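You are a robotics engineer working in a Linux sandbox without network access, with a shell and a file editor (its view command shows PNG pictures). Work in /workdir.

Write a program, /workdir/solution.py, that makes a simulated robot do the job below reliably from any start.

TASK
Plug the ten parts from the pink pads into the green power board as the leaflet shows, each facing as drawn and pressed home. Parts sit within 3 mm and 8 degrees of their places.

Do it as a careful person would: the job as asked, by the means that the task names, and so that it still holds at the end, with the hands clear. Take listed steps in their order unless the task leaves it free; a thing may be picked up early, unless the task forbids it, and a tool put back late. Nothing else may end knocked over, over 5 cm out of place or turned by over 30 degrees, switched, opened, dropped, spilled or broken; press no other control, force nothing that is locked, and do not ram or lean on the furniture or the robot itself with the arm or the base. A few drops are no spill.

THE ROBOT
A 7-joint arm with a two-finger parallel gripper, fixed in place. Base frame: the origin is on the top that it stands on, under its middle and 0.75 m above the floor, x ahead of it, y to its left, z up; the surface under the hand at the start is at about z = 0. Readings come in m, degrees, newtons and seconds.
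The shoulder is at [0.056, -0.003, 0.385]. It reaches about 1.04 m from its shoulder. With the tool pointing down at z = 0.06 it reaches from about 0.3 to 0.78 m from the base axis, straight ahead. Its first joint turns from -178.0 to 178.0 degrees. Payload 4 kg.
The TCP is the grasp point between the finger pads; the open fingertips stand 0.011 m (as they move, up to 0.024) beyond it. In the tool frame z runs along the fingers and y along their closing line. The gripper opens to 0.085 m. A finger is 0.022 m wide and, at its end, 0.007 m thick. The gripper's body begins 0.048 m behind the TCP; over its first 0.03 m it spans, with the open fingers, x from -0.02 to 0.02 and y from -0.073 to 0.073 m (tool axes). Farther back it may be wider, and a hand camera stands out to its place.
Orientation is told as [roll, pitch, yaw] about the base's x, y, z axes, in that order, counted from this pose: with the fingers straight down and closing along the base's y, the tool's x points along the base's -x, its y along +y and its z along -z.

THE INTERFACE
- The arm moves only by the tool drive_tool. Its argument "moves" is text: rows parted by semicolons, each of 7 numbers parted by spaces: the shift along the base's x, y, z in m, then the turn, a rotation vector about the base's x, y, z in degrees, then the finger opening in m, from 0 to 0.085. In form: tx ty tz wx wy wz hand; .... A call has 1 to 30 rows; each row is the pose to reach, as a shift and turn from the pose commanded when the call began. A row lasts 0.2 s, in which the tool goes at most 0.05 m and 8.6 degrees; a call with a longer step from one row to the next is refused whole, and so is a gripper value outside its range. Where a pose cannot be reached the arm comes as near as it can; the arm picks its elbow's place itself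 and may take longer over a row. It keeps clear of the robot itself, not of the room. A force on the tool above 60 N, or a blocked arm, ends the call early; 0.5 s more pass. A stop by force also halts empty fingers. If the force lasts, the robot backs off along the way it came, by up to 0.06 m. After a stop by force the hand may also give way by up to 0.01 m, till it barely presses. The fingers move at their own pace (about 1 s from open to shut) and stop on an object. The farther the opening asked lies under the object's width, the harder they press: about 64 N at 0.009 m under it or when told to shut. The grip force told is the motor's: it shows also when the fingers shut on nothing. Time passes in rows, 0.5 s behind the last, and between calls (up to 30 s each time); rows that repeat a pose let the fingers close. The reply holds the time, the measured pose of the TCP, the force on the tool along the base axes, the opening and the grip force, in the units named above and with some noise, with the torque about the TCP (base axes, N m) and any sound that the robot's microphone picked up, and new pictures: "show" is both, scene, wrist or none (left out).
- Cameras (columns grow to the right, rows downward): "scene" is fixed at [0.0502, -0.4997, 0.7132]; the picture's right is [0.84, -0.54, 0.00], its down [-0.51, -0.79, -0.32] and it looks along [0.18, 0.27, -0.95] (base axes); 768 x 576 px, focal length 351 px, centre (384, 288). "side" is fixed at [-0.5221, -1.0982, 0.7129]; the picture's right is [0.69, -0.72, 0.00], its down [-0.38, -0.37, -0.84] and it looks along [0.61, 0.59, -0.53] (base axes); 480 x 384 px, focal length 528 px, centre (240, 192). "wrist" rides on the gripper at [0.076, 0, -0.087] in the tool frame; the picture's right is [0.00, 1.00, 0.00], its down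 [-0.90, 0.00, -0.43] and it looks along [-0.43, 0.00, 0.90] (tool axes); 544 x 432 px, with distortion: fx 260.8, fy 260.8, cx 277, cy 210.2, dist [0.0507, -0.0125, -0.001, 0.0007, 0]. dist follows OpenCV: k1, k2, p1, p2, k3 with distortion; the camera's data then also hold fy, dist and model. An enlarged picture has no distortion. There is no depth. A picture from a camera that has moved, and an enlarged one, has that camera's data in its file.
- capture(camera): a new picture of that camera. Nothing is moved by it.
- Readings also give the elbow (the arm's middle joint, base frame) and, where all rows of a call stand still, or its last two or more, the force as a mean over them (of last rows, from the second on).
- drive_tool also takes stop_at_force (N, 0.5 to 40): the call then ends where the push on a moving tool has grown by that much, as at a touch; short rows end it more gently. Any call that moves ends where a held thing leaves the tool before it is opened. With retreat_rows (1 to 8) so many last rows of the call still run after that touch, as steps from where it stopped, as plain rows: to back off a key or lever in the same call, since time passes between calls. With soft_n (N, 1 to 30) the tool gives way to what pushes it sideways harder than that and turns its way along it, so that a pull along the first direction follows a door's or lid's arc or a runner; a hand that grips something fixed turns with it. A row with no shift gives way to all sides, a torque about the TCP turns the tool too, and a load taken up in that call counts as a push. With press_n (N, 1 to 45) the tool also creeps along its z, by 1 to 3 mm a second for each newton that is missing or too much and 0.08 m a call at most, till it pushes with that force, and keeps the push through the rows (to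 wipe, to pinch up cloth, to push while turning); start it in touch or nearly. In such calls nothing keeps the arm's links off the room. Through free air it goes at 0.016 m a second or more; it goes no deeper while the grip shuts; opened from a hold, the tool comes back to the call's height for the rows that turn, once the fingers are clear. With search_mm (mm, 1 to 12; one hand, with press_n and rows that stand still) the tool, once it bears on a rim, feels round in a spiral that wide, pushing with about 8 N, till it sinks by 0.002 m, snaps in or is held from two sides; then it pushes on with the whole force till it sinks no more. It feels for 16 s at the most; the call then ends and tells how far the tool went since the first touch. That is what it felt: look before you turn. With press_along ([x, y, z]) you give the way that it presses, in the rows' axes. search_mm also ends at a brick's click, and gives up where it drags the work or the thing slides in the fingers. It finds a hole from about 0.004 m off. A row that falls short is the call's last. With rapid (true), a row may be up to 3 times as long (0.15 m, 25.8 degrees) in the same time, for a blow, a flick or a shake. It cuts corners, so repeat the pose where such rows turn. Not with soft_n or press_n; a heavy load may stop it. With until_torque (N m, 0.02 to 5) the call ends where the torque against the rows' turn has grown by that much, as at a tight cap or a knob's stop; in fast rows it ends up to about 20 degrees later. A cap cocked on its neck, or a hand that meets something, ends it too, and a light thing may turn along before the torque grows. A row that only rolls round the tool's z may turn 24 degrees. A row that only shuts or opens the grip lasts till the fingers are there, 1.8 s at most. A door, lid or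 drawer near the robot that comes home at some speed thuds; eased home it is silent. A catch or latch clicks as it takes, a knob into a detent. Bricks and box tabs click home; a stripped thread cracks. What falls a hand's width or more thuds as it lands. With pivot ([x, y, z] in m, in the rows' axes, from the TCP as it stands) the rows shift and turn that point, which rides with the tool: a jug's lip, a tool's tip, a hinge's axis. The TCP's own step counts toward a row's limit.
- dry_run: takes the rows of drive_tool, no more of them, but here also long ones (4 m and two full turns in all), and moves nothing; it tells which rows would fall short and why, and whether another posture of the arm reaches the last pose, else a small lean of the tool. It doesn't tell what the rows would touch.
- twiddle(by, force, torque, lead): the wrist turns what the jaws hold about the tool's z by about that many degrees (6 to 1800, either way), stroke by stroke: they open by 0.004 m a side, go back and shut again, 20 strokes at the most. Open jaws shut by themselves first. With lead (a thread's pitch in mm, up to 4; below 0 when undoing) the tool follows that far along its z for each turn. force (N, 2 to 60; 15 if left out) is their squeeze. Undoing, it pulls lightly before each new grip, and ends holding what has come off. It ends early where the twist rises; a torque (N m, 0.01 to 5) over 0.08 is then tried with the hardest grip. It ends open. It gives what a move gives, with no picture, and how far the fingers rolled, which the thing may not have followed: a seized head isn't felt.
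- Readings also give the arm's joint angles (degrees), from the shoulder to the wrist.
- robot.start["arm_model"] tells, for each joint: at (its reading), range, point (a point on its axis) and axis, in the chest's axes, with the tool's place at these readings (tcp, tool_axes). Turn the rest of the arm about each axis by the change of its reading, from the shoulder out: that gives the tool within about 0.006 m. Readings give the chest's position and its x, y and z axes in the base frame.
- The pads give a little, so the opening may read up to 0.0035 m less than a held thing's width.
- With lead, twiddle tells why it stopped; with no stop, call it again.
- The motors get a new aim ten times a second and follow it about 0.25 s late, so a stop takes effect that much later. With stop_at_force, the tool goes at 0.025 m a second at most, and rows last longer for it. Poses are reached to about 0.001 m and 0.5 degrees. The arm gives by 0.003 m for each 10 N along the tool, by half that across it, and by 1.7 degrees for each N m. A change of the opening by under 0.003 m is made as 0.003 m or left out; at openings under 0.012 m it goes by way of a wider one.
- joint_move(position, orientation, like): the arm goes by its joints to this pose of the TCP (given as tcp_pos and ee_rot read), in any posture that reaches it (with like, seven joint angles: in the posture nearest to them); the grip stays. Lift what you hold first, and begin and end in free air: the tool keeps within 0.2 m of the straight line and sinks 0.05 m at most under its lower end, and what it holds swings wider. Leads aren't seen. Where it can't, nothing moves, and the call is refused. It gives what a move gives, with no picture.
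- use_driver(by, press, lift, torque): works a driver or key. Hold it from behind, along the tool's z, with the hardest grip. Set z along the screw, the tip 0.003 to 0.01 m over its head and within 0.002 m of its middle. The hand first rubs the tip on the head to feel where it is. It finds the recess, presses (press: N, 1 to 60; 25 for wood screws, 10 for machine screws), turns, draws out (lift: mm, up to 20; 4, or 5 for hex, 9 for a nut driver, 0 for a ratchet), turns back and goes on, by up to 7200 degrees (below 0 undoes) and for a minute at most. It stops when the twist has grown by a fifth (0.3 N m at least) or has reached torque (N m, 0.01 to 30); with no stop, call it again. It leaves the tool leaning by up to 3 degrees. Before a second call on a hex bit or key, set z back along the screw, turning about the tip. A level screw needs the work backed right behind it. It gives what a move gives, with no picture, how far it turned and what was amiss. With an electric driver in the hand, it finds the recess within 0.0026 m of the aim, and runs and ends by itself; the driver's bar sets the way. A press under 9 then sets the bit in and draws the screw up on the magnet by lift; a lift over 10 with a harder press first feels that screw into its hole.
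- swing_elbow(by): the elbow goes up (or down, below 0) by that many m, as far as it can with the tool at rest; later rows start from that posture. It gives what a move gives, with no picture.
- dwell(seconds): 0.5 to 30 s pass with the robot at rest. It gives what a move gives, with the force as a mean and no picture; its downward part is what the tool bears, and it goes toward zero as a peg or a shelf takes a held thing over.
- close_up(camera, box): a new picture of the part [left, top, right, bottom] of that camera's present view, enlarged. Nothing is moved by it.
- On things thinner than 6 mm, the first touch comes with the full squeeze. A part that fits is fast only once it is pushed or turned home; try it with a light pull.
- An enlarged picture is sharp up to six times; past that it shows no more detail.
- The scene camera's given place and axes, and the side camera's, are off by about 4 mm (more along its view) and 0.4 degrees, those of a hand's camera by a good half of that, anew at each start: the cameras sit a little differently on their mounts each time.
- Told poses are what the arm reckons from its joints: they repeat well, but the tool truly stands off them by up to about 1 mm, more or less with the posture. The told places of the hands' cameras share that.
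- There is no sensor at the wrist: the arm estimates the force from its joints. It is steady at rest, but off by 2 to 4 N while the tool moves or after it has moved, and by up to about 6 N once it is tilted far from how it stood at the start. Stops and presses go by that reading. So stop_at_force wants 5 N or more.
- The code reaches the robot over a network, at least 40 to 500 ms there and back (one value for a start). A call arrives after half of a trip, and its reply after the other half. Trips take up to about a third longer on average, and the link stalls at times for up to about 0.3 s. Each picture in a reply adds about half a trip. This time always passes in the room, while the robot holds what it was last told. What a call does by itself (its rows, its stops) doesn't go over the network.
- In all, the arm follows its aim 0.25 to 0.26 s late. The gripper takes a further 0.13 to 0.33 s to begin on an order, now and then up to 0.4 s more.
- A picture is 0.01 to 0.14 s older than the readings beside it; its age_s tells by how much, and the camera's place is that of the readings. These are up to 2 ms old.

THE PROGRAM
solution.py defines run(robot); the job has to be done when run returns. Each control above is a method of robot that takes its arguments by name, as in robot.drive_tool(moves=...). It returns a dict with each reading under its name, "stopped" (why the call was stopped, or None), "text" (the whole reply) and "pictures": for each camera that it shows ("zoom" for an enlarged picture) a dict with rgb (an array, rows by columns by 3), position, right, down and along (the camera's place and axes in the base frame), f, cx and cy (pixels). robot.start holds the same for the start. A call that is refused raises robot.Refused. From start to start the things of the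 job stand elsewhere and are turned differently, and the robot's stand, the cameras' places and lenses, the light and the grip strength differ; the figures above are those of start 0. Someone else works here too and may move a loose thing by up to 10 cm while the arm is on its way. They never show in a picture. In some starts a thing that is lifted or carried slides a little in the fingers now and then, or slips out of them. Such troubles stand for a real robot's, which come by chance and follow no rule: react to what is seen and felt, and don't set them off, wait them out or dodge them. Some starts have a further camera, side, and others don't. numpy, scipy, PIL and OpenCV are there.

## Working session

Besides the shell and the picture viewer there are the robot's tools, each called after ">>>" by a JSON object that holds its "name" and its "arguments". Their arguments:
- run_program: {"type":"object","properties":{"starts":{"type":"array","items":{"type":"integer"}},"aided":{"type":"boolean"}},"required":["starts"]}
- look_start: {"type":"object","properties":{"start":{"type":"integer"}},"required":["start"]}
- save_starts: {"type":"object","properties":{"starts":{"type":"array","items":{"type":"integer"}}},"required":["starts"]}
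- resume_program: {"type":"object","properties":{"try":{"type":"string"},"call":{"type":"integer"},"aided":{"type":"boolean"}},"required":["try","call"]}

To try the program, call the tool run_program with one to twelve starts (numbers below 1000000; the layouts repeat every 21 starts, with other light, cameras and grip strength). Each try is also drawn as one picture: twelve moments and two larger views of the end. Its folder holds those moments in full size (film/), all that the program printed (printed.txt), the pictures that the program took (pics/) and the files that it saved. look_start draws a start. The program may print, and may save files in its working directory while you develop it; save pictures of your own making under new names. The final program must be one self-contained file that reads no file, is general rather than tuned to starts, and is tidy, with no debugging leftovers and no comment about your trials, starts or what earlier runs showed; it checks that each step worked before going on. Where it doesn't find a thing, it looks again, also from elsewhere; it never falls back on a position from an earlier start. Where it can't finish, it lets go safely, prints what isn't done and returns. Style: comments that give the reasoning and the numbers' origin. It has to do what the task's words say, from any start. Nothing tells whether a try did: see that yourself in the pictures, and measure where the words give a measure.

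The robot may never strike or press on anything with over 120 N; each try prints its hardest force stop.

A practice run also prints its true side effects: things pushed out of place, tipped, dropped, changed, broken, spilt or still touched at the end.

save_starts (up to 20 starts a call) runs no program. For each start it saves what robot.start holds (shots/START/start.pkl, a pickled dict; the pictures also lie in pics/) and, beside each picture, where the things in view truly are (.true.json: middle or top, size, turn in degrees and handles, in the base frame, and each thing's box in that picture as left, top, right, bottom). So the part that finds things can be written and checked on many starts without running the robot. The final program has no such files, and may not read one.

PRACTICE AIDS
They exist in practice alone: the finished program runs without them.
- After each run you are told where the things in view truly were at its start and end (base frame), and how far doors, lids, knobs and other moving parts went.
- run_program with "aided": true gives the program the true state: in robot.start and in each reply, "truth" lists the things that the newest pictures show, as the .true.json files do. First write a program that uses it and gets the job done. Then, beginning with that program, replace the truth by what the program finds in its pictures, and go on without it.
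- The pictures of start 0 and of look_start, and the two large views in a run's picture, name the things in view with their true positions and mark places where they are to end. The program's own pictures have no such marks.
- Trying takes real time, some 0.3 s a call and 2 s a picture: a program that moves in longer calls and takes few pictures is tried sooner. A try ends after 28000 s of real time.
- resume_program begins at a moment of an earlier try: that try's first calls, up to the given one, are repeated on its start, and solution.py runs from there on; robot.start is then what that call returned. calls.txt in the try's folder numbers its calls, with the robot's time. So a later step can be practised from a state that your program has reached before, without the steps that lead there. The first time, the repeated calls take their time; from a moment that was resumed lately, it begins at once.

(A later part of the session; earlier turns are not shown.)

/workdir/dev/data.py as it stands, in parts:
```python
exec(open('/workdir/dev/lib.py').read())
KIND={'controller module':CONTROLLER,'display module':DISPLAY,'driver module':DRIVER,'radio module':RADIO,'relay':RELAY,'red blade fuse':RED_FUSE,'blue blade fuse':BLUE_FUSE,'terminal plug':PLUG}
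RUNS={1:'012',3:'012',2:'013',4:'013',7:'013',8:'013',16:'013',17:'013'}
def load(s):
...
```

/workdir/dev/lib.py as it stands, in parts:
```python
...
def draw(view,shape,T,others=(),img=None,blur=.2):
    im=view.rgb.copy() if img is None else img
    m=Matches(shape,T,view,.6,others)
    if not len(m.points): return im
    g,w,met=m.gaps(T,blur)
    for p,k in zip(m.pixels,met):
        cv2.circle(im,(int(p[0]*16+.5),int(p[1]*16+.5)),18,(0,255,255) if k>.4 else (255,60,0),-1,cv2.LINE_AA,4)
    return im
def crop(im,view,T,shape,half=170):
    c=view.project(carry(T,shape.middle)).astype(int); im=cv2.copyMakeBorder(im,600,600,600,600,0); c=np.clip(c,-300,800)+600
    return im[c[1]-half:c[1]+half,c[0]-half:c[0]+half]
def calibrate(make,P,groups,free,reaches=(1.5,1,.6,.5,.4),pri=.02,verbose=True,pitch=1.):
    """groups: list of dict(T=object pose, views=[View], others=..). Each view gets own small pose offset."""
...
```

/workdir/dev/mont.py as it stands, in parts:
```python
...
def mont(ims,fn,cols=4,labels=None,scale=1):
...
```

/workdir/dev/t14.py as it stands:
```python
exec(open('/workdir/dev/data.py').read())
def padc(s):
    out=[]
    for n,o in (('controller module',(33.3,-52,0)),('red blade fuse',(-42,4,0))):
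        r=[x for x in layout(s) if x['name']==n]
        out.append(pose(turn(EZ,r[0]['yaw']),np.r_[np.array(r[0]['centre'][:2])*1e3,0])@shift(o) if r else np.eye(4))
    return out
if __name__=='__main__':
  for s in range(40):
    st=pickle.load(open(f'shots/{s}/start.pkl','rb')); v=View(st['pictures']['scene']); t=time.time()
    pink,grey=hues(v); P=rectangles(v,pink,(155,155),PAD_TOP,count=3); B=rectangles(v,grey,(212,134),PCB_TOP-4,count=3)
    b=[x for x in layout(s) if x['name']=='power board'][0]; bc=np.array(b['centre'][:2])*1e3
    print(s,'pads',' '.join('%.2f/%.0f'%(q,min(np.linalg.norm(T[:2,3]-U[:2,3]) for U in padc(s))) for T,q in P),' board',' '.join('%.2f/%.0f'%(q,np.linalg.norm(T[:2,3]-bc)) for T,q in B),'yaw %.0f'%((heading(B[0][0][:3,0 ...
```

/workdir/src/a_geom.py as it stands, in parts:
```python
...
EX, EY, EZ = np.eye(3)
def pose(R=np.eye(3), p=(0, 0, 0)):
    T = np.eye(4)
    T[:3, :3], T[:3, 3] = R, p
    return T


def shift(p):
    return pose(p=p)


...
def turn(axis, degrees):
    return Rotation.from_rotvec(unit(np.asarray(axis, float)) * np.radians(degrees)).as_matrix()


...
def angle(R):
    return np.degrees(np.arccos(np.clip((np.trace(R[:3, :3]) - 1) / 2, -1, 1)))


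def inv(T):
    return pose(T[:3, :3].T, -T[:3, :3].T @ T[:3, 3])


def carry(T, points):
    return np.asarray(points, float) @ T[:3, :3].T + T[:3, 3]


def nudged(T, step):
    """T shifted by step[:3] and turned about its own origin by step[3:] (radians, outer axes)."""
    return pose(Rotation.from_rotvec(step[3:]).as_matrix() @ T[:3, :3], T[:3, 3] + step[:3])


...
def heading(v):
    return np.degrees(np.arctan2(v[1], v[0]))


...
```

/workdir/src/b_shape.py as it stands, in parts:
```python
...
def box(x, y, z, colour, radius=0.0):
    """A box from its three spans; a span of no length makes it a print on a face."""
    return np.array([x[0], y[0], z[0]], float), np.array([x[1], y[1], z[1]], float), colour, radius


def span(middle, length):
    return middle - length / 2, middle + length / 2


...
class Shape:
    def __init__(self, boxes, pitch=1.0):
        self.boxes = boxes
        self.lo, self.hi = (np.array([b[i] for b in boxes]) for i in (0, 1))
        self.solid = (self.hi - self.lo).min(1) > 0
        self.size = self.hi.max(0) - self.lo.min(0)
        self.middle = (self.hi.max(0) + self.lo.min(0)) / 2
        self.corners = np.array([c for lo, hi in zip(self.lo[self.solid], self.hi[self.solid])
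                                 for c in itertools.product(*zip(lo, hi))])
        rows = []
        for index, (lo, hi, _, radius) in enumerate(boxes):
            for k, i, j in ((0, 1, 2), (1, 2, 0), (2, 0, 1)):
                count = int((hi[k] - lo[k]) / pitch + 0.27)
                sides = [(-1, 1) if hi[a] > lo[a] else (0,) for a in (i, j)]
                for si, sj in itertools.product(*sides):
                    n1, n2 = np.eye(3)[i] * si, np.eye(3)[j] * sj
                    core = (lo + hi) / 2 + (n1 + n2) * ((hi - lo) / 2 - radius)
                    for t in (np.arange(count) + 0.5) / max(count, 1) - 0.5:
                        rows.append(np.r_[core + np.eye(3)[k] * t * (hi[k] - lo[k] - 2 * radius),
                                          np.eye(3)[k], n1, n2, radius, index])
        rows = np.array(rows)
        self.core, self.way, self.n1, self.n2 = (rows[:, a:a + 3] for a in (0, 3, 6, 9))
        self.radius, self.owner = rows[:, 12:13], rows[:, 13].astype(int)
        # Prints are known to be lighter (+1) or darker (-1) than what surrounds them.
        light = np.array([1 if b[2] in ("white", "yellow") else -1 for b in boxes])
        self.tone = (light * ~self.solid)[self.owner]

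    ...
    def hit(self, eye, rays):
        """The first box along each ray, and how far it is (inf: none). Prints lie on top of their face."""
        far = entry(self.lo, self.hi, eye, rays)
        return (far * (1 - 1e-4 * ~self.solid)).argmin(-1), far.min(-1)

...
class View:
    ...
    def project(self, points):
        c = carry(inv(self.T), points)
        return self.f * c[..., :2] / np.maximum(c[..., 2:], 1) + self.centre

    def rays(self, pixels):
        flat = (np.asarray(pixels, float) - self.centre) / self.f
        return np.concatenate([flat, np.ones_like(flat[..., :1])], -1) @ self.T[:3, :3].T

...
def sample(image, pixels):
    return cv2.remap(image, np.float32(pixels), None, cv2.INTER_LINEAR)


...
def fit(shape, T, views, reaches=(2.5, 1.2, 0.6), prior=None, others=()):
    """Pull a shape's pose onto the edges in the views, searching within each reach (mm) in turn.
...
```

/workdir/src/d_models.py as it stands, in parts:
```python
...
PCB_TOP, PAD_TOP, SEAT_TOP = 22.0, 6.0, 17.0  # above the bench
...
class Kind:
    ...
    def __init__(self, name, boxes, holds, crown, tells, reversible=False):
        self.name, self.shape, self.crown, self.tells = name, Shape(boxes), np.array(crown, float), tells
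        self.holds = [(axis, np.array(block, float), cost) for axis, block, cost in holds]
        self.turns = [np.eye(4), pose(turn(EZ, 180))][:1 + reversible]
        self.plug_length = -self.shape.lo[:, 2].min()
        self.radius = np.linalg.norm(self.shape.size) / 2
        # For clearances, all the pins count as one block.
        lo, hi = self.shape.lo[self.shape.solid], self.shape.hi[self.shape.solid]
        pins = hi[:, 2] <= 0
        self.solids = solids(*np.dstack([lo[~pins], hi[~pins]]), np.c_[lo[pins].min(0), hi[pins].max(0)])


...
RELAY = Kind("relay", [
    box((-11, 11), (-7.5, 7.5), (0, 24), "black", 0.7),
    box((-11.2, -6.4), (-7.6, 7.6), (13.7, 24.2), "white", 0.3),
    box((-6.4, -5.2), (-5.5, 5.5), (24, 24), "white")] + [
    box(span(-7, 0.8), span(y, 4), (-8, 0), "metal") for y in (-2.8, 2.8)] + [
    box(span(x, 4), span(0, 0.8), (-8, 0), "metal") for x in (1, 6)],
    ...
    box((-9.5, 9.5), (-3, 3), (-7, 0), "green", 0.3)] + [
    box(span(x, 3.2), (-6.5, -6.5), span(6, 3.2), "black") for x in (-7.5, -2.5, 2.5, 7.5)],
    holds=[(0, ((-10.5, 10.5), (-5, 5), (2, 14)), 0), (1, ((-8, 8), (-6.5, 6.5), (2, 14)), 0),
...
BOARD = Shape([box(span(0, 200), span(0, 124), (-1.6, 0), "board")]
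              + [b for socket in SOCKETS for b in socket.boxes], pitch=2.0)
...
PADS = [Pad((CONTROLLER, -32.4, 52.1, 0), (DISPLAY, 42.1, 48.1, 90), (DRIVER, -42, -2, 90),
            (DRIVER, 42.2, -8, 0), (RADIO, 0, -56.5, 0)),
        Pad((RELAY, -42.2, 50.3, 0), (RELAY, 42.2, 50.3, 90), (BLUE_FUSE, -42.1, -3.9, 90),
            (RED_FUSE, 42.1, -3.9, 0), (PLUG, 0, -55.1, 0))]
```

View /workdir/pics/m1.png

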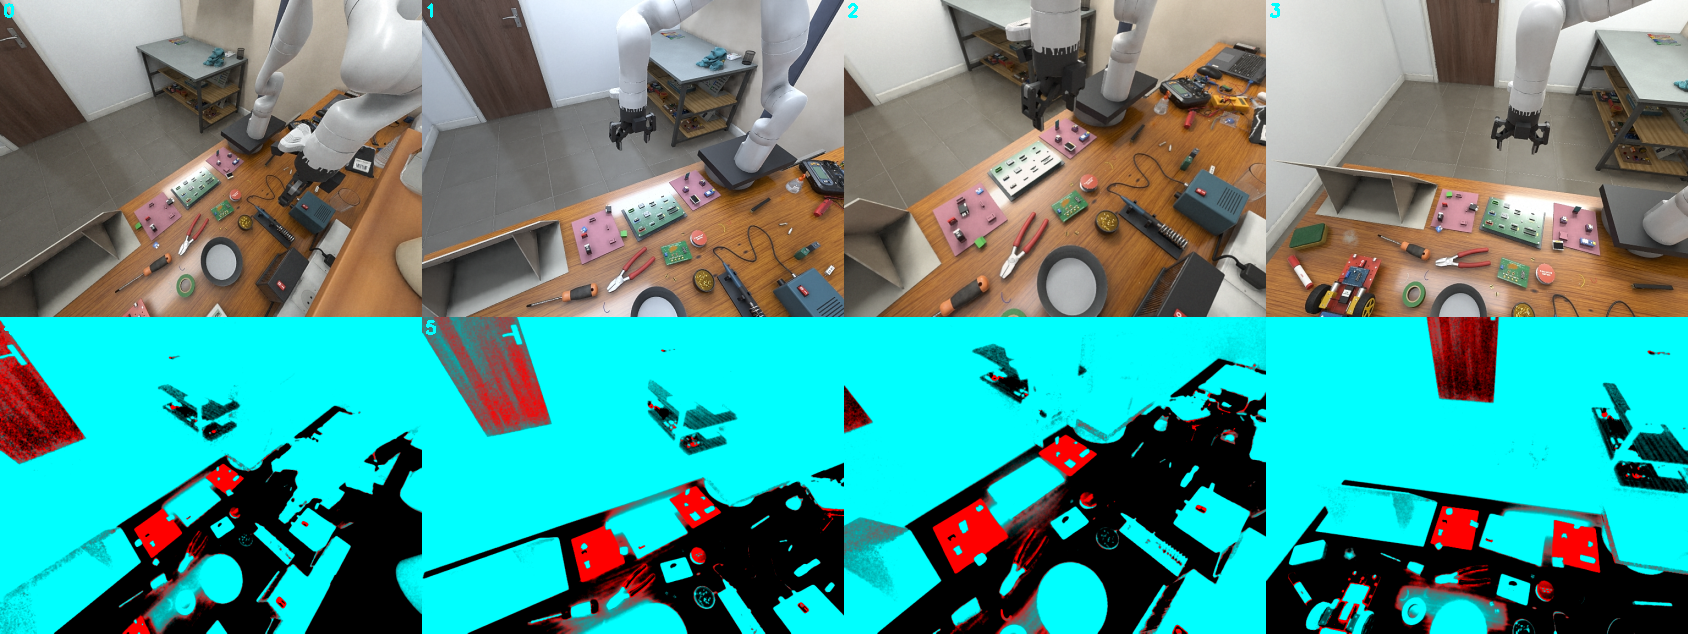

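```bash
cd /workdir && cat > src/g_plane.py <<'E'
# ----------------------------------------------------------------------------
# Finding the big things roughly, in pictures laid flat onto the bench
# ----------------------------------------------------------------------------

def hues(view):
    """Three maps: how pink each pixel is, how far from the reddish hues of wood and pads, and how light."""
    r, g, b = np.moveaxis(np.log(cv2.GaussianBlur(view.rgb, (0, 0), 0.8) + np.float32(12)), -1, 0)
    # log(r / g) and log(b / g) are about 0.32 and 0.09 on the pads, 0.39 and -0.57 on the wood.
    pink = np.clip(np.min([r - g - 0.12, 0.7 - r + g, b - g + 0.2], axis=0) / 0.1, 0, 1)
    return pink, np.clip((0.22 - r + g) / 0.15, 0, 1), g


def level_grid(middle, half, step, z):
    ticks = np.arange(-(half // step), half // step + 1) * float(step)
    return np.dstack([*np.meshgrid(middle[0] + ticks, middle[1] + ticks), np.full((len(ticks),) * 2, z)])


def peaks(heat, apart, count):
    """Rows and columns of the highest points of a map, some cells apart."""
    heat, found = heat.copy(), []
    for _ in range(count):
        row, column = np.unravel_index(heat.argmax(), heat.shape)
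        found.append((row, column))
        cv2.circle(heat, (int(column), int(row)), int(apart), -1.0, -1)
    return found


def beyond(points, lo, hi):
    """How far points lie outside a rectangle (below 0: inside)."""
    return np.maximum(np.subtract(lo, points[..., :2]), points[..., :2] - hi).max(-1)


def pad_pattern(points):
    out = beyond(points, (-77, -77), (77, 77))
    return out < 0, out < 20


def board_pattern(points):
    """Light PCB, dark sockets, and the dark base plate that shows for 7 mm around the PCB."""
    out = np.array([beyond(points, lo[:2], hi[:2]) for lo, hi in zip(BOARD.lo[BOARD.solid], BOARD.hi[BOARD.solid])])
    return (out[0] < 0) & (out[1:].min(0) > 1), out[0] < 6


def placings(view, image, pattern, yaws, grid, count):
    """The poses on the grid at which a pattern correlates best with the image, with that correlation."""
    step = grid[0, 1, 0] - grid[0, 0, 0]
    seen = sample(image, view.project(grid))
    seen -= seen.mean()
    offsets = level_grid((0, 0), 140, step, 0)
    scores = []
    for yaw in yaws:
        light, within = pattern(offsets @ turn(EZ, yaw))
        weights = np.float32(within / within.sum())
        light = np.float32(light - light[within].mean()) / light[within].std()
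        both, mean, square = (cv2.filter2D(a, -1, b) for a, b in ((seen, weights * light), (seen, weights), (seen ** 2, weights)))
        scores.append(both / np.sqrt(np.maximum(square - mean ** 2, 0) + 0.02))
    best, way = np.max(scores, axis=0), np.argmax(scores, axis=0)
    return [(pose(turn(EZ, yaws[way[cell]]), grid[cell]), best[cell]) for cell in peaks(best, 120 / step, count)]
E
python - <<'E'
s=open('/workdir/dev/t14.py').read()
s=s.replace("pink,grey=hues(v); P=rectangles(v,pink,(155,155),PAD_TOP,count=3); B=rectangles(v,grey,(212,134),PCB_TOP-4,count=3)",
"pink,grey,light=hues(v); P=placings(v,pink,pad_pattern,range(0,90,5),level_grid((0,0),900,5,PAD_TOP),3); B=placings(v,light,board_pattern,range(0,360,4),level_grid((P[0][0]+P[1][0])[:2,3]/2,400,3,PCB_TOP+3),2)").replace("+90)%180-90))","+180)%360-180),'%.1f'%(time.time()-t))")
open('/workdir/dev/t14.py','w').write(s)
E
python dev/t14.py
```

```text
0 pads 0.77/4 0.76/4 0.19/391  board 0.37/289 0.36/246 yaw -118 2.5
1 pads 0.85/3 0.80/1 0.31/564  board 0.34/350 0.34/443 yaw 129 2.3
2 pads 0.84/7 0.78/14 0.50/302  board 0.62/7 0.34/262 yaw 0 2.2
3 pads 0.79/7 0.76/10 0.55/812  board 0.61/5 0.40/330 yaw -1 2.3
4 pads 0.82/7 0.76/1 0.20/186  board 0.37/260 0.37/347 yaw 165 2.3
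5 pads 0.78/8 0.69/5 0.32/997  board 0.38/260 0.37/237 yaw 139 2.4
6 pads 0.83/7 0.76/11 0.33/953  board 0.38/408 0.34/7 yaw 138 2.3
7 pads 0.81/2 0.76/5 0.30/578  board 0.37/407 0.37/289 yaw -60 2.5
8 pads 0.78/5 0.74/8 0.18/898  board 0.35/252 0.34/314 yaw 144 3.0
9 pads 0.78/5 0.76/6 0.34/920  board 0.40/137 0.40/267 yaw -16 3.8
10 pads 0.80/4 0.78/8 0.19/658  board 0.31/246 0.30/437 yaw -4 3.1
11 pads 0.79/5 0.69/6 0.52/811  board 0.50/3 0.38/255 yaw -2 2.7
12 pads 0.81/4 0.78/9 0.15/519  board 0.35/333 0.31/349 yaw 110 3.0
13 pads 0.86/5 0.74/4 0.38/629  board 0.45/5 0.43/275 yaw 2 2.5
14 pads 0.81/6 0.78/11 0.38/931  board 0.32/308 0.31/9 yaw 50 2.4
15 pads 0.85/7 0.74/10 0.36/951  board 0.45/413 0.36/8 yaw 90 2.3
16 pads 0.80/7 0.69/17 0.49/952  board 0.43/11 0.40/325 yaw -1 2.4
17 pads 0.86/5 0.78/8 0.24/567  board 0.40/151 0.40/302 yaw 30 2.4
18 pads 0.76/14 0.73/3 0.23/524  board 0.38/300 0.37/351 yaw -155 2.6
19 pads 0.77/3 0.75/6 0.39/812  board 0.58/4 0.38/336 yaw 1 2.9
20 pads 0.78/10 0.74/12 0.23/559  board 0.35/262 0.33/273 yaw -127 2.7
21 pads 0.78/6 0.74/10 0.21/562  board 0.31/202 0.30/227 yaw 2 2.3
22 pads 0.86/15 0.71/17 0.38/853  board 0.43/15 0.29/391 yaw 1 2.4
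23 pads 0.85/7 0.73/10 0.47/820  board 0.53/5 0.35/227 yaw 0 2.4
24 pads 0.80/7 0.75/6 0.37/946  board 0.41/7 0.39/252 yaw -1 2.4
25 pads 0.83/9 0.75/7 0.34/804  board 0.50/7 0.40/246 yaw 1 2.6
26 pads 0.77/4 0.67/5 0.42/274  board 0.30/392 0.26/5 yaw 91 2.9
27 pads 0.86/5 0.72/11 0.30/936  board 0.42/399 0.34/9 yaw 90 2.7
28 pads 0.83/6 0.77/10 0.16/790  board 0.42/5 0.28/476 yaw -0 2.3
29 pads 0.78/1 0.77/4 0.47/303  board 0.56/5 0.37/365 yaw 0 2.3
30 pads 0.81/3 0.80/5 0.26/620  board 0.34/245 0.34/292 yaw -24 2.4
31 pads 0.74/8 0.73/3 0.51/946  board 0.38/291 0.37/264 yaw 136 2.2
32 pads 0.81/11 0.76/14 0.32/917  board 0.35/359 0.28/354 yaw 130 2.2
33 pads 0.75/6 0.67/6 0.29/194  board 0.38/1 0.38/257 yaw 2 2.3
34 pads 0.78/7 0.75/3 0.22/390  board 0.32/280 0.31/283 yaw -146 2.3
35 pads 0.84/8 0.75/6 0.45/810  board 0.48/7 0.38/286 yaw 2 2.3
36 pads 0.82/0 0.81/4 0.28/555  board 0.33/349 0.32/221 yaw 42 2.3
37 pads 0.82/7 0.74/7 0.18/202  board 0.38/403 0.28/493 yaw -141 2.6
38 pads 0.81/7 0.69/8 0.27/176  board 0.60/8 0.37/335 yaw 2 2.4
39 pads 0.83/7 0.78/5 0.25/961  board 0.38/319 0.36/314 yaw 13 2.4
```

```bash
cd /workdir && cat > src/f_sight.py <<'E'
# ----------------------------------------------------------------------------
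# Finding a part's pose from its colours
# ----------------------------------------------------------------------------

# Colours in a picture that is balanced so that the pads come out as PINK.
PINK, WOOD = (170, 120, 132), (150, 100, 45)
PAINTS = dict(black=(40, 41, 42), white=(220, 224, 223), yellow=(224, 204, 40), navy=(53, 100, 179),
              purple=(89, 52, 127), teal=(30, 94, 100), blue=(59, 131, 228), red=(201, 53, 48),
              green=(110, 209, 97), gold=(208, 170, 57), metal=(180, 186, 184))
SHINY = [list(PAINTS).index(name) for name in ("gold", "metal")]
SURE = 2.0  # the most that one pixel may say for or against a colour (a log of odds)
BINS = (48, 48, 16)


def colour_bins(rgb):
    """Bin by the logs of red / green, blue / green and brightness: shade shifts only the last."""
    r, g, b = np.moveaxis(np.log(np.minimum(rgb, 300) + 12), -1, 0)  # the 12 calms the grain of dark pixels
    index = [(r - g + 1.2) / 3, (b - g + 1.6) / 3, (np.maximum(np.maximum(r, g), b) - 2.6) / 3.2]
    return np.ravel_multi_index([(v * n).astype(int) for v, n in zip(index, BINS)], BINS, mode="clip")


def density(rgb, blur):
    counts = np.bincount(colour_bins(rgb).ravel(), minlength=np.prod(BINS)).reshape(BINS)
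    return gaussian_filter(counts / max(counts.sum(), 1), blur, mode="nearest").ravel()


@functools.cache
def paint_densities():
    """How each paint may look: lit directly or by what the pads and the wood throw back, with gloss or glare."""
    def linear(colour):
        return (np.array(colour) / 255) ** 2.2

    where, direct, strength, glaring, sheen = np.random.default_rng(0).random((5, 30000, 1))
    bounce = 0.5 * np.where(where < 0.7, linear(PINK), linear(WOOD))
    light = (bounce + direct ** 0.7 * (1 - bounce)) * 0.45 * 3.7 ** strength
    gloss = np.where(glaring < 0.12, 0.5 * sheen ** 2, light * (0.007 + 0.032 * sheen))
    return np.array([density(255 * (linear(paint) * light + gloss) ** (1 / 2.2), (1, 1, 0.6)) for paint in PAINTS.values()])


@functools.cache
def paint_numbers(shape):
    """Each box's place in PAINTS, or one past the end for colours that tell nothing."""
    return np.array([list(PAINTS).index(b[2]) if b[2] in PAINTS else len(PAINTS) for b in shape.boxes])


class Evidence:
    """What each pixel of a view says for each paint, against the colours that surround the target.

    Pixels within `radius` of the target do not count as surroundings. Those that show one of the
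    other shapes say nothing, unless it is a pad or the bare board, which no part resembles.
    """

    def __init__(self, view, balance, target, radius=0, others=()):
        self.view, self.eye = view, view.T[:3, 3]
        depth = carry(inv(view.T), target)[2]
        self.scale = max(round(0.4 * view.f / depth), 1)  # pixels of about 0.4 mm are fine enough
        self.grain = self.scale * depth / view.f
        w, h = view.size // self.scale
        rgb = cv2.resize(view.rgb[:h * self.scale, :w * self.scale], (w, h), interpolation=cv2.INTER_AREA) * balance
        self.pixels = (np.dstack(np.meshgrid(np.arange(w), np.arange(h))) + 0.5) * self.scale - 0.5
        self.depth, self.taken = np.full((h, w), np.inf), np.zeros((h, w), bool)
        for shape, T in others:
            cells, boxes, self.depth[cells] = self.covered(shape, T)
            self.taken[cells] = np.array([b[2] not in ("pink", "board") for b in shape.boxes])[boxes]
        far = np.linalg.norm(self.pixels - view.project(target), axis=2) * depth / view.f > radius
        around = rgb[far & ~self.taken][::3]
        usual = density(np.concatenate([around * shade for shade in (1, 1, 0.7, 0.5, 0.35)]), (0.8, 0.8, 0.8))
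        odds = (paint_densities() + 1e-5) / (usual + 4e-5)
        odds[SHINY] = 0.5 + 0.5 * odds[SHINY]  # these often mirror their surroundings
        table = np.c_[np.clip(np.log(odds), -SURE, SURE).T / SURE, np.zeros(len(usual))]
        self.says = np.float32(table)[colour_bins(rgb)]
        self.says[self.taken] = self.says[[0, -1]] = self.says[:, [0, -1]] = 0

    def covered(self, shape, T):
        """The cells in which a shape shows in front of the others, which of its boxes shows there, and how far."""
        corners = self.view.project(carry(T, shape.corners)) / self.scale
        (left, top), (right, bottom) = np.clip([corners.min(0), corners.max(0) + 2], 0, 1e4).astype(int)
        back, window = inv(T), np.s_[top:bottom, left:right]
        first, far = shape.hit(carry(back, self.eye), self.view.rays(self.pixels[window]) @ back[:3, :3].T)
        rows, columns = np.nonzero(far < self.depth[window])
        return (rows + top, columns + left), first[rows, columns], far[rows, columns]

    def rate(self, shape, T):
        """How much of a shape's picture (mm2) has the right colours, less how much has wrong ones; and its area."""
        cells, boxes, _ = self.covered(shape, T)
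        paints = paint_numbers(shape)[boxes]
        counts = np.where(np.isin(paints, SHINY), 0.3, paints < len(PAINTS)) * ~self.taken[cells]
        return np.array([self.says[(*cells, paints)].sum(), counts.sum()]) * self.grain ** 2

    def rate_many(self, shape, R, middles):
        """The first figure of rate, roughly, for many turns and places of the shape's middle."""
        ways, points, boxes, areas = shape.aspects
        aspect = (np.float32(np.einsum("nij,ni->nj", R, self.eye - middles)) @ ways.T).argmax(1)
        back = inv(self.view.T)
        c = points[aspect] @ np.float32(back[:3, :3] @ R).transpose(0, 2, 1) + np.float32(carry(back, middles))[:, None]
        h, w, n = self.says.shape
        column, row = (np.clip((c[..., k] / c[..., 2] * self.view.f + self.view.centre[k] + 0.5) / self.scale,
                               0, most - 1).astype(int) for k, most in enumerate((w, h)))
        said = self.says.ravel()[(row * w + column) * n + paint_numbers(shape)[boxes][aspect]]
        return said.mean(1) * areas[aspect]

    def heat(self, kind, grid):
        """How much of each of a kind's telling colours shows around each point of a level grid."""
        cells = (self.view.project(grid) + 0.5) / self.scale - 0.5
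        blur = 0.5 * kind.radius / (grid[0, 1, 0] - grid[0, 0, 0])
        shares = [cv2.GaussianBlur(sample(np.maximum(self.says[..., list(PAINTS).index(name)], 0) ** 2, cells), (0, 0), blur)
                  for name in kind.tells]
        return np.prod(shares, axis=0) ** (1 / len(shares))


def guesses(kind, evidence, T, spread, most=8):
    """Distinct likely poses near T, by hill climbing from many random ones.

    spread holds, as rows, the shifts (mm) and turns (radians) by which the pose may be off; turns
    of a radian or more mean that the part may lie any way up.
    """
    shape, chance = kind.shape, np.random.default_rng(0)
    tumbled = np.abs(spread[:, 3:]).max() >= 1

    def rated(R, p):
        return R, p, sum(e.rate_many(shape, R, p) for e in evidence)

    def shaken(R, p, mm, degrees):
        sizes = np.maximum(np.linalg.norm(spread[:, :3], axis=1) / mm, np.linalg.norm(spread[:, 3:], axis=1) / np.radians(degrees))
        steps = chance.normal(size=(len(p), len(spread))) @ (spread / np.maximum(sizes, 1)[:, None])
        return rated(Rotation.from_rotvec(steps[:, 3:]).as_matrix() @ R, p + steps[:, :3])

    def climbed(R, p, score, rounds, mm, degrees):
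        for _ in range(rounds):
            new = shaken(R, p, mm, degrees)
            better = new[2] > score
            R[better], p[better], score[better] = (values[better] for values in new)
        return R, p, score

    def best(R, p, score, count, degrees):
        order = np.argsort(-score)[:600]
        likeness = np.max([R[order].reshape(-1, 9) @ (R[order] @ S[:3, :3]).reshape(-1, 9).T for S in kind.turns], axis=0)
        order = order[~np.triu(likeness > 1 + 2 * np.cos(np.radians(degrees)) + 1e-6, 1).any(0)][:count]
        return R[order], p[order], score[order]

    R, p, score = shaken(T[:3, :3], np.tile(carry(T, shape.middle), (3000, 1)), 100, 360)
    if tumbled:
        # Once the place is roughly known, spend the guesses on the turn.
        p = np.median(p[np.argsort(-score)[:40]], axis=0) + chance.normal(0, 2, (8000, 3))
        found = climbed(*best(*rated(Rotation.random(len(p), chance).as_matrix(), p), 500, 0), 12, 1.2, 8)
        found = best(*climbed(*best(*found, 120, 15), 20, 0.7, 5), 30, 25)
        # A boxy part looks much the same after quarter turns about its body, so try those of the best too.
        R, p, _ = best(*found, 6, 25)
        turned = R[:, None] @ Rotation.create_group("O").as_matrix()
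        p = p[:, None] + (R[:, None] - turned) @ (kind.body - shape.middle)
        found = map(np.concatenate, zip(found, rated(turned.reshape(-1, 3, 3), p.reshape(-1, 3))))
    else:
        found = best(R, p, score, 100, 0)
    apart = 20 if tumbled else 5
    R, p, score = best(*climbed(*best(*climbed(*found, 25, 0.7, 5), 24, apart), 50, 0.3, 2.5), most, apart)
    return [pose(r, c - r @ shape.middle) for r, c, s in zip(R, p, score) if s >= score[0] - 0.3 * abs(score[0])]


class Sighting:
    """A pose fitted to the edges, with how well the colours match (-1 to 1) and the share of edges met."""

    def __init__(self, kind, evidence, T, others, prior=None):
        self.T, self.share, _ = fit(kind.shape, T, [e.view for e in evidence], (2, 1.2, 0.6), prior, others)
        self.right, area = sum(e.rate(kind.shape, self.T) for e in evidence)
        self.match = self.right / (area + 20)


def likeliest(sightings):
    most = max(max(abs(s.right) for s in sightings), 1)
    return max(sightings, key=lambda s: s.right / most + s.share)


def anyhow(mm):
    return np.diag([mm, mm, mm, 3, 3, 3.0])


def trust(mm, degrees):
    """The inverse covariance of a pose that is good to so much along, and about, each axis."""
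    return np.diag(1 / np.r_[np.broadcast_to(mm, 3), np.radians(np.broadcast_to(degrees, 3))] ** 2)


E
python - <<'E'
s=open('/workdir/src/d_models.py').read()
s=s.replace('''        self.radius = np.linalg.norm(self.shape.size) / 2
''','''        self.radius = np.linalg.norm(self.shape.size) / 2
        volumes = (self.shape.hi - self.shape.lo).prod(1)
        self.body = volumes @ (self.shape.hi + self.shape.lo) / 2 / volumes.sum()  # about its centre of mass
''')
s=s.replace('''    box((-6.4, -5.2), (-5.5, 5.5), (24, 24), "white")] + [''','''    box((-6.4, -5.2), (-5.5, 5.5), (24, 24), "white"),
    box((-5.2, 9.5), (-4, 4), (24, 24), "text")] + [''')
s=s.replace('''    box(span(x, 3.2), (-6.5, -6.5), span(6, 3.2), "black") for x in (-7.5, -2.5, 2.5, 7.5)],''','''    box(span(x, 3.2), (-6.5, -6.5), span(6, 3.2), "black") for x in (-7.5, -2.5, 2.5, 7.5)] + [
    box((-9, 9), (-1.6, 1.6), (15, 15), "text")],''')
open('/workdir/src/d_models.py','w').write(s)
s=open('/workdir/src/b_shape.py').read()
s=s.replace('''        for index, (lo, hi, _, radius) in enumerate(boxes):
            for k, i, j in ((0, 1, 2), (1, 2, 0), (2, 0, 1)):
                count = int((hi[k] - lo[k]) / pitch + 0.27)
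''','''        for index, (lo, hi, colour, radius) in enumerate(boxes):
            for k, i, j in ((0, 1, 2), (1, 2, 0), (2, 0, 1)):
                count = int((hi[k] - lo[k]) / pitch + 0.27) * (colour != "text")  # lettering has no outline
''')
open('/workdir/src/b_shape.py','w').write(s)
s=open('/workdir/src/f_sight.py').read()
s=s.replace("            cells, boxes, self.depth[cells] = self.covered(shape, T)\n","            cells, boxes, far = self.covered(shape, T)\n            self.depth[cells] = far\n")
open('/workdir/src/f_sight.py','w').write(s)
E
cat > dev/t8.py <<'E'
exec(open('/workdir/dev/data.py').read())
PP=pickle.load(open('/workdir/dev/pads.pkl','rb')); REF=pickle.load(open('/workdir/dev/ref.pkl','rb'))
ims=[];lab=[];OUT={};t=time.time()
for s in RUNS:
    groups,tr,bal,B,o=load(s); line=[]
    pads=[(P,pose(turn(EZ,heading(PP[s,n][:3,0])),np.r_[PP[s,n][:2,3],-.5])) for P,n in zip(PADS,('module pad','relay pad'))]
    oth=[(P.shape,T) for P,T in pads]+[(BOARD,B)]
    for (n,c),V in groups.items():
        if n not in KIND: continue
        k=KIND[n]; c=np.array(c)
        ev=[Evidence(v,bal,c,k.radius+3,oth) for v in V]
        S=[Sighting(k,ev,T,oth) for T in guesses(k,ev,shift(c+[2,-3,1]-k.shape.middle),anyhow(4))]
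        for P,Tp in pads:
            for kk,Ts in P.seats:
                if kk is k and np.linalg.norm((Tp@Ts)[:2,3]-c[:2])<15:
                    for a in (0,180): T=Tp@Ts@pose(turn(EZ,a)); S.append(Sighting(k,ev,T,oth,(T,trust(.8,2))))
        b=likeliest(S); T=b.T; x=[x for x in tr if x['name']==n and np.allclose(np.array(x['centre'])*1e3,c)][0]
        da=min(angle(inv(T@u)@REF[s,n,tuple(c)]) for u in k.turns); dp=np.linalg.norm(carry(T,k.shape.middle)-c); dt=abs(np.degrees(np.arccos(T[2,2]))-x['tilt'])
        line.append('%s %.2f/%.2f %.1f/%.0f/%.0f'%(k.name[:3],b.match,b.share,dp,dt,da)); OUT[s,n,tuple(c)]=T
        if da>4 or dp>2 or dt>3:
            for v in V: ims.append(crop(draw(v,k.shape,T,oth),v,T,k.shape,170)); lab.append('%d %.2f %.2f'%(s,b.match,b.share))
    print(s,' | '.join(line))
pickle.dump(OUT,open('/tmp/poses.pkl','wb')); print(time.time()-t,len(ims))
if ims: mont(ims[:30],'pics/m1.png',10,lab,.55)
E
python dev/t8.py
```

```text
1 con 1.00/0.71 0.5/0/0 | dis 0.76/0.76 0.4/0/0 | dri 0.48/0.65 1.0/2/3 | dri 0.76/0.57 0.4/0/2 | rad 0.38/0.56 1.3/1/4 | rel 0.80/0.39 1.9/2/103 | rel 0.26/0.32 4.3/62/63 | red 0.83/0.62 1.2/0/0 | blu 0.72/0.80 1.4/2/21 | ter 0.73/0.75 1.1/0/0
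3 con 1.03/0.72 1.5/1/0 | dis 0.89/0.67 1.6/0/0 | dri 0.84/0.66 1.6/1/0 | dri 0.84/0.73 2.0/0/0 | rad 0.82/0.79 1.1/0/2 | rel 0.59/0.56 2.5/0/34 | rel 0.28/0.34 4.4/114/179 | red 0.84/0.67 1.6/0/0 | blu 0.92/0.67 1.8/0/0 | ter 0.79/0.65 1.6/0/3
2 con 1.01/0.76 0.5/0/0 | dis 0.97/0.83 0.5/1/0 | dri 0.80/0.84 0.5/0/0 | dri 0.76/0.84 1.1/0/0 | rad 0.45/0.69 0.4/0/0 | rel 0.67/0.59 0.8/1/0 | rel 0.34/0.27 5.6/96/97 | red 0.86/0.71 0.6/0/0 | blu 0.88/0.85 1.5/1/0
4 con 0.98/0.85 1.0/0/0 | dis 0.97/0.78 1.1/0/0 | dri 0.69/0.81 0.9/1/5 | dri 0.91/0.77 0.8/1/0 | rad 0.51/0.66 1.2/0/0 | rel 0.34/0.21 6.4/81/83 | red 0.81/0.60 1.1/0/0 | blu 0.95/0.79 3.1/1/0 | ter 0.78/0.86 1.2/0/0
7 con 1.04/0.72 0.5/0/0 | dis 0.89/0.84 0.9/0/0 | dri 0.48/0.63 1.8/0/1 | dri 0.95/0.53 2.2/0/9 | rad 0.38/0.55 1.2/0/4 | rel 0.69/0.58 1.3/1/0 | rel 0.34/0.30 3.6/60/61 | red 0.83/0.63 1.3/0/1 | ter 0.76/0.69 1.4/1/0
8 con 0.99/0.83 0.2/0/0 | dis 0.93/0.64 0.9/2/1 | dri 0.78/0.78 0.7/0/0 | dri 1.31/0.75 0.6/1/0 | rad 0.47/0.69 1.3/0/3 | rel 0.64/0.66 0.8/2/105 | rel 0.33/0.31 5.3/100/180 | red 0.87/0.74 0.7/0/0 | blu 0.87/0.70 0.8/1/0 | ter 0.68/0.84 0.6/0/0
16 con 0.98/0.72 1.0/0/0 | dis 0.94/0.72 0.6/0/0 | dri 0.79/0.81 0.4/0/0 | dri 0.75/0.77 0.6/0/0 | rad 0.34/0.49 1.2/1/0 | rel 0.22/0.28 3.9/78/179 | red 0.88/0.73 1.0/0/0 | blu 0.95/0.74 1.2/1/0 | ter 0.72/0.83 1.3/0/171
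17 con 1.05/0.84 0.6/0/0 | dis 0.94/0.75 0.8/0/0 | dri 0.81/0.65 1.4/1/0 | dri 0.80/0.79 1.4/0/0 | rad 0.84/0.76 0.6/0/0 | rel 0.61/0.69 2.1/1/1 | rel 0.34/0.40 6.2/80/81 | red 0.85/0.65 1.2/0/0 | blu 0.82/0.79 1.8/0/0 | ter 0.78/0.81 2.1/0/0
52.77033090591431 40
```

```bash
cd /workdir && cat > dev/t15.py <<'E'
exec(open('/workdir/dev/data.py').read())
PP=pickle.load(open('/workdir/dev/pads.pkl','rb')); REF=pickle.load(open('/workdir/dev/ref.pkl','rb'))
ims=[]
for s in (2,17):
    groups,tr,bal,B,o=load(s)
    pads=[(P,pose(turn(EZ,heading(PP[s,n][:3,0])),np.r_[PP[s,n][:2,3],-.5])) for P,n in zip(PADS,('module pad','relay pad'))]
    oth=[(P.shape,T) for P,T in pads]+[(BOARD,B)]
    for (n,c),V in groups.items():
        if n!='relay' or REF[s,n,c][2,2]<.9: continue
        k=RELAY; T=REF[s,n,c]; ev=[Evidence(v,bal,np.array(c),k.radius+3,oth) for v in V]
        x=Sighting(k,ev,T,oth,(T,trust(.8,2))); print(x.right,x.match,x.share)
        for e in ev:
            m=np.uint8(127+127*np.dstack([e.says[...,0],e.says[...,1],e.says[...,0]])); m=cv2.resize(m,None,fx=e.scale,fy=e.scale,interpolation=0)
            ims+=[crop(draw(e.view,k.shape,x.T,oth),e.view,T,k.shape,180),crop(m,e.view,T,k.shape,180)]
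            cells,bx,_=e.covered(k.shape,x.T); rgb=(e.view.rgb[::e.scale,::e.scale]*bal)[cells][(bx==0)&(e.says[(*cells,0)]<0)]; print(len(rgb),np.median(rgb,0))
mont(ims,'pics/m1.png',4,None,.8)
E
python dev/t15.py
```

```text
-65.98075598748213 -0.06820876914896466 0.6027219965477257
1369 [74.93 50.27 55.49]
1881 [49.15 31.62 35.31]
74.93389421694206 0.09281893133153656 0.6430942189273509
804 [48.11 32.83 35.89]
1260 [44.37 29.43 28.95]
```

View /workdir/pics/m1.png

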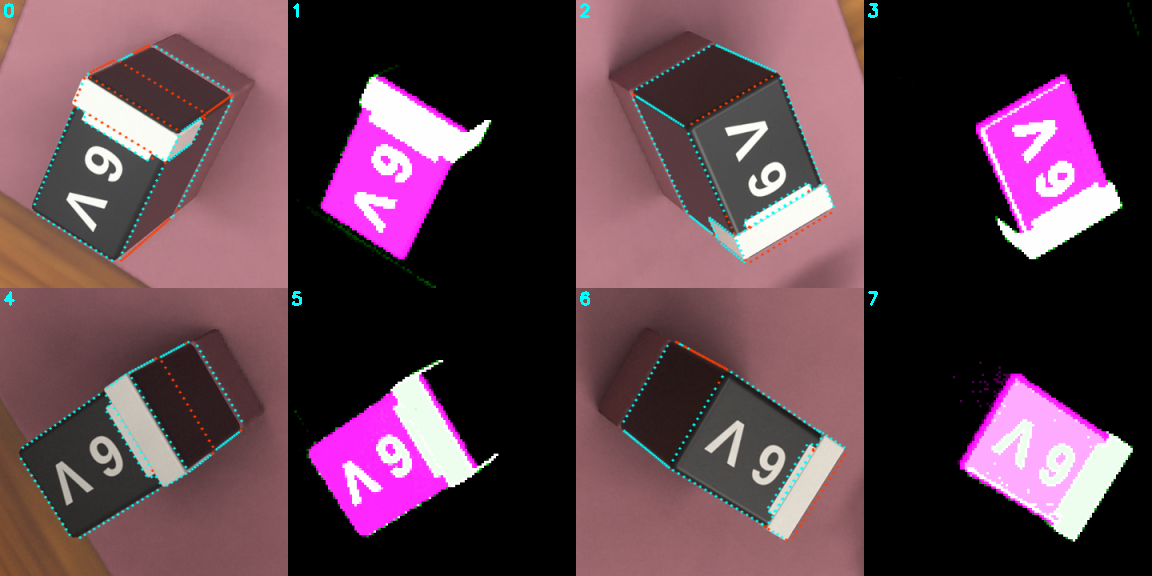

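```bash
cd /workdir && python - <<'E'
s=open('/workdir/src/f_sight.py').read()
s=s.replace('''        odds = (paint_densities() + 1e-5) / (usual + 4e-5)
        odds[SHINY] = 0.5 + 0.5 * odds[SHINY]  # these often mirror their surroundings
''','''        odds = (paint_densities() + 1e-5) / (usual + 0.03 * paint_densities().sum(0) + 4e-5)
        odds[SHINY] = 0.5 + 0.5 * odds[SHINY]  # these often mirror their surroundings
        # So do glossy black faces, dimly: no dark pixel (under about 80) speaks against black.
        dark = np.arange(len(usual)) % BINS[2] <= 9
        odds[BLACK, dark] = np.maximum(odds[BLACK, dark], 1)
''')
s=s.replace('''SHINY = [list(PAINTS).index(name) for name in ("gold", "metal")]''','''BLACK, *SHINY = (list(PAINTS).index(name) for name in ("black", "gold", "metal"))''')
open('/workdir/src/f_sight.py','w').write(s)
E
cat > dev/calq.py <<'E'
exec(open('/workdir/dev/data.py').read())
PP=pickle.load(open('/workdir/dev/pads.pkl','rb')); REF=pickle.load(open('/workdir/dev/ref.pkl','rb')); NEW=pickle.load(open('/tmp/poses.pkl','rb'))
def strip(n,y,P): return [box(span(0,n*2.54),span(y,2.5),(0,2.5),'black',.1)]+[box(span((i-(n-1)/2)*2.54,.64),span(y,.64),(P.get('pz',-6),0),'gold') for i in range(n)]
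M={}
M['relay']=(dict(l=22,w=15,h=24,x0=-10.5,x1=-6.4,ww=15.2,z0=13.7,z1=24.2,px=-5.2,pw=11,ax=-7,ay=2.8,aw=4,bt=.8,b1=1,b2=6,bl=4,bz=-8),
 lambda P:[box(span(0,P['l']),span(0,P['w']),(0,P['h']),'black',.7),box((P['x0'],P['x1']),span(0,P['ww']),(P['z0'],P['z1']),'white',.1),box((P['x1'],P['px']),span(0,P['pw']),(P['h'],)*2,'white')]+[box(span(P['ax'],P['bt']),span(s*P['ay'],P['aw']),(P['bz'],0),'metal') for s in(1,-1)]+[box(span(P[k],P['bl']),span(0,P['bt']),(P['bz'],0),'metal') for k in('b1','b2')])
M['terminal plug']=(dict(l=21,y0=-6.5,y1=6.5,h=15,nl=19,nw=6,nz=-7),lambda P:[box(span(0,P['l']),(P['y0'],P['y1']),(0,P['h']),'green',.6),box(span(0,P['nl']),span(0,P['nw']),(P['nz'],0),'green',.3)])
M['blue blade fuse']=(dict(l=18.5,w=3.9,h=10,cl=19.1,cw=5.2,ch=12.5,bx=4.65,bl=5.3,bt=.8,bz=-6.3),lambda P:[box(span(0,P['l']),span(0,P['w']),(0,P['h']),'blue',.4),box(span(0,P['cl']),span(0,P['cw']),(P['h'],P['ch']),'blue',.4)]+[box(span(s*P['bx'],P['bl']),span(0,P['bt']),(P['bz'],0),'metal') for s in(1,-1)])
M['radio module']=(dict(l=20,y0=.4,y1=2,z1=32.5,ml=15.8,my=-2.7,mz0=7.6,mz1=22.5),lambda P:strip(6,0,P)+[box(span(0,P['l']),(P['y0'],P['y1']),(2.5,P['z1']),'teal',.2),box(span(0,P['ml']),(P['my'],P['y0']),(P['mz0'],P['mz1']),'metal',.2)])
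M['driver module']=(dict(l=20.4,w=15.6,hx0=-3.5,hx1=7.5,hp=2.57,ht=1.05,hz=14.9,yx0=-9.9,yx1=-5.4,yw=9,yz=7.6,pz=-6),lambda P:strip(8,6.35,P)+strip(8,-6.35,P)+[box(span(0,P['l']),span(0,P['w']),(2.5,4.1),'purple',.2),box((P['yx0'],P['yx1']),span(0,P['yw']),(4.1,P['yz']),'yellow',.4)]+[box((P['hx0'],P['hx1']),span(i*P['hp'],P['ht']),(4.1,P['hz']),'metal') for i in range(-2,3)])
M['display module']=(dict(l=34,w=28,sl=31,y0=-12,y1=8,h=8,yl=18,yy0=9,yy1=12.8,yh=5.3,r=11.5,pz=-6),lambda P:strip(7,P['r'],P)+strip(4,-P['r'],P)+[box(span(0,P['l']),span(0,P['w']),(2.5,4.1),'white',.2),box(span(0,P['sl']),(P['y0'],P['y1']),(4.1,P['h']),'black',.3),box(span(0,P['yl']),(P['yy0'],P['yy1']),(4.1,P['yh']),'yellow',.2)])
M['controller module']=(dict(l=44,w=18,ux0=-23.7,ux1=-15.4,uw=9,uz=8.1,mx0=-.6,mx1=16.4,mw=12,mz=7,cx=-6,cw=5,cz=5.1,bx=-12,bl=3,bw=4,bz=6.1),lambda P:strip(15,7.62,P)+strip(15,-7.62,P)+[box(span(0,P['l']),span(0,P['w']),(2.5,4.1),'blue',.2),box((P['ux0'],P['ux1']),span(0,P['uw']),(4.1,P['uz']),'yellow',.6),box((P['mx0'],P['mx1']),span(0,P['mw']),(4.1,P['mz']),'metal',.2),box(span(P['cx'],P['cw']),span(0,P['cw']),(4.1,P['cz']),'black',.1),box(span(P['bx'],P['bl']),span(0,P['bw']),(4.1,P['bz']),'white',.1)])
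G={n:[] for n in M}
for s in RUNS:
    groups,tr,bal,B,o=load(s)
    oth=[(P.shape,pose(turn(EZ,heading(PP[s,n][:3,0])),np.r_[PP[s,n][:2,3],-.5])) for P,n in zip(PADS,('module pad','relay pad'))]
    for (n,c),V in groups.items():
        if n not in M: continue
        T=REF[s,n,c]
        if T[2,2]<.9 and (s,n) in ((3,'relay'),(8,'relay'),(16,'terminal plug')): T=NEW[s,n,c]
        G[n].append(dict(T=T,views=V,others=lambda v,oth=oth:oth,sd=[.3]*3+[.001]*3))
ims=[]
for n,(P,make) in M.items():
    print(n,end=': '); P=calibrate(make,P,G[n],list(P),(1.2,1,.7,.5,.4)); S=Shape(make(P))
    if n in('relay','radio module','driver module'):
        for g in G[n][:4]:
            v,d=g['views'][0],g['d'][0]; T=nudged(g['T'],d); ims.append(crop(draw(v,S,T,g['others'](v)),v,T,S,165))
mont(ims,'pics/m1.png',6,None,.9)
E
python dev/calq.py
```

```text
relay: l=21.60(2) w=14.76(1) h=23.99(2) x0=-10.54(1) x1=-6.37(1) ww=15.36(3) z0=13.79(4) z1=23.97(3) px=-5.16(2) pw=10.99(8) ax=-6.93(2) ay=2.99(3) aw=3.63(6) bt=0.89(2) b1=1.05(2) b2=6.03(2) bl=3.73(2) bz=-8.14(2)
terminal plug: l=21.09(3) y0=-6.57(7) y1=6.29(4) h=14.99(2) nl=18.99(3) nw=6.04(7) nz=-7.07(2)
blue blade fuse: l=18.55(4) w=3.72(4) h=10.02(2) cl=19.09(6) cw=5.13(8) ch=12.61(2) bx=4.64(1) bl=5.33(3) bt=0.59(5) bz=-6.56(2)
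radio module: l=19.89(3) y0=-0.20(4) y1=1.41(4) z1=32.89(8) ml=15.09(3) my=-3.15(4) mz0=6.31(10) mz1=21.13(8)
driver module: l=20.44(2) w=15.51(1) hx0=-3.48(1) hx1=7.49(1) hp=2.59(0) ht=1.03(0) hz=14.99(1) yx0=-9.86(1) yx1=-5.38(1) yw=9.09(3) yz=7.58(2) pz=-6.97(70)
display module: l=34.12(3) w=28.10(3) sl=30.99(3) y0=-12.00(1) y1=7.98(1) h=7.90(2) yl=18.04(4) yy0=9.33(1) yy1=12.75(2) yh=5.25(3) r=11.44(4) pz=-6.23(70)
controller module: l=43.97(4) w=18.03(1) ux0=-23.61(3) ux1=-15.48(2) uw=9.14(2) uz=7.98(3) mx0=-0.47(2) mx1=16.49(2) mw=12.03(2) mz=7.00(2) cx=-6.02(2) cw=5.01(2) cz=5.10(3) bx=-12.03(2) bl=3.14(3) bw=4.13(4) bz=6.07(4)
```

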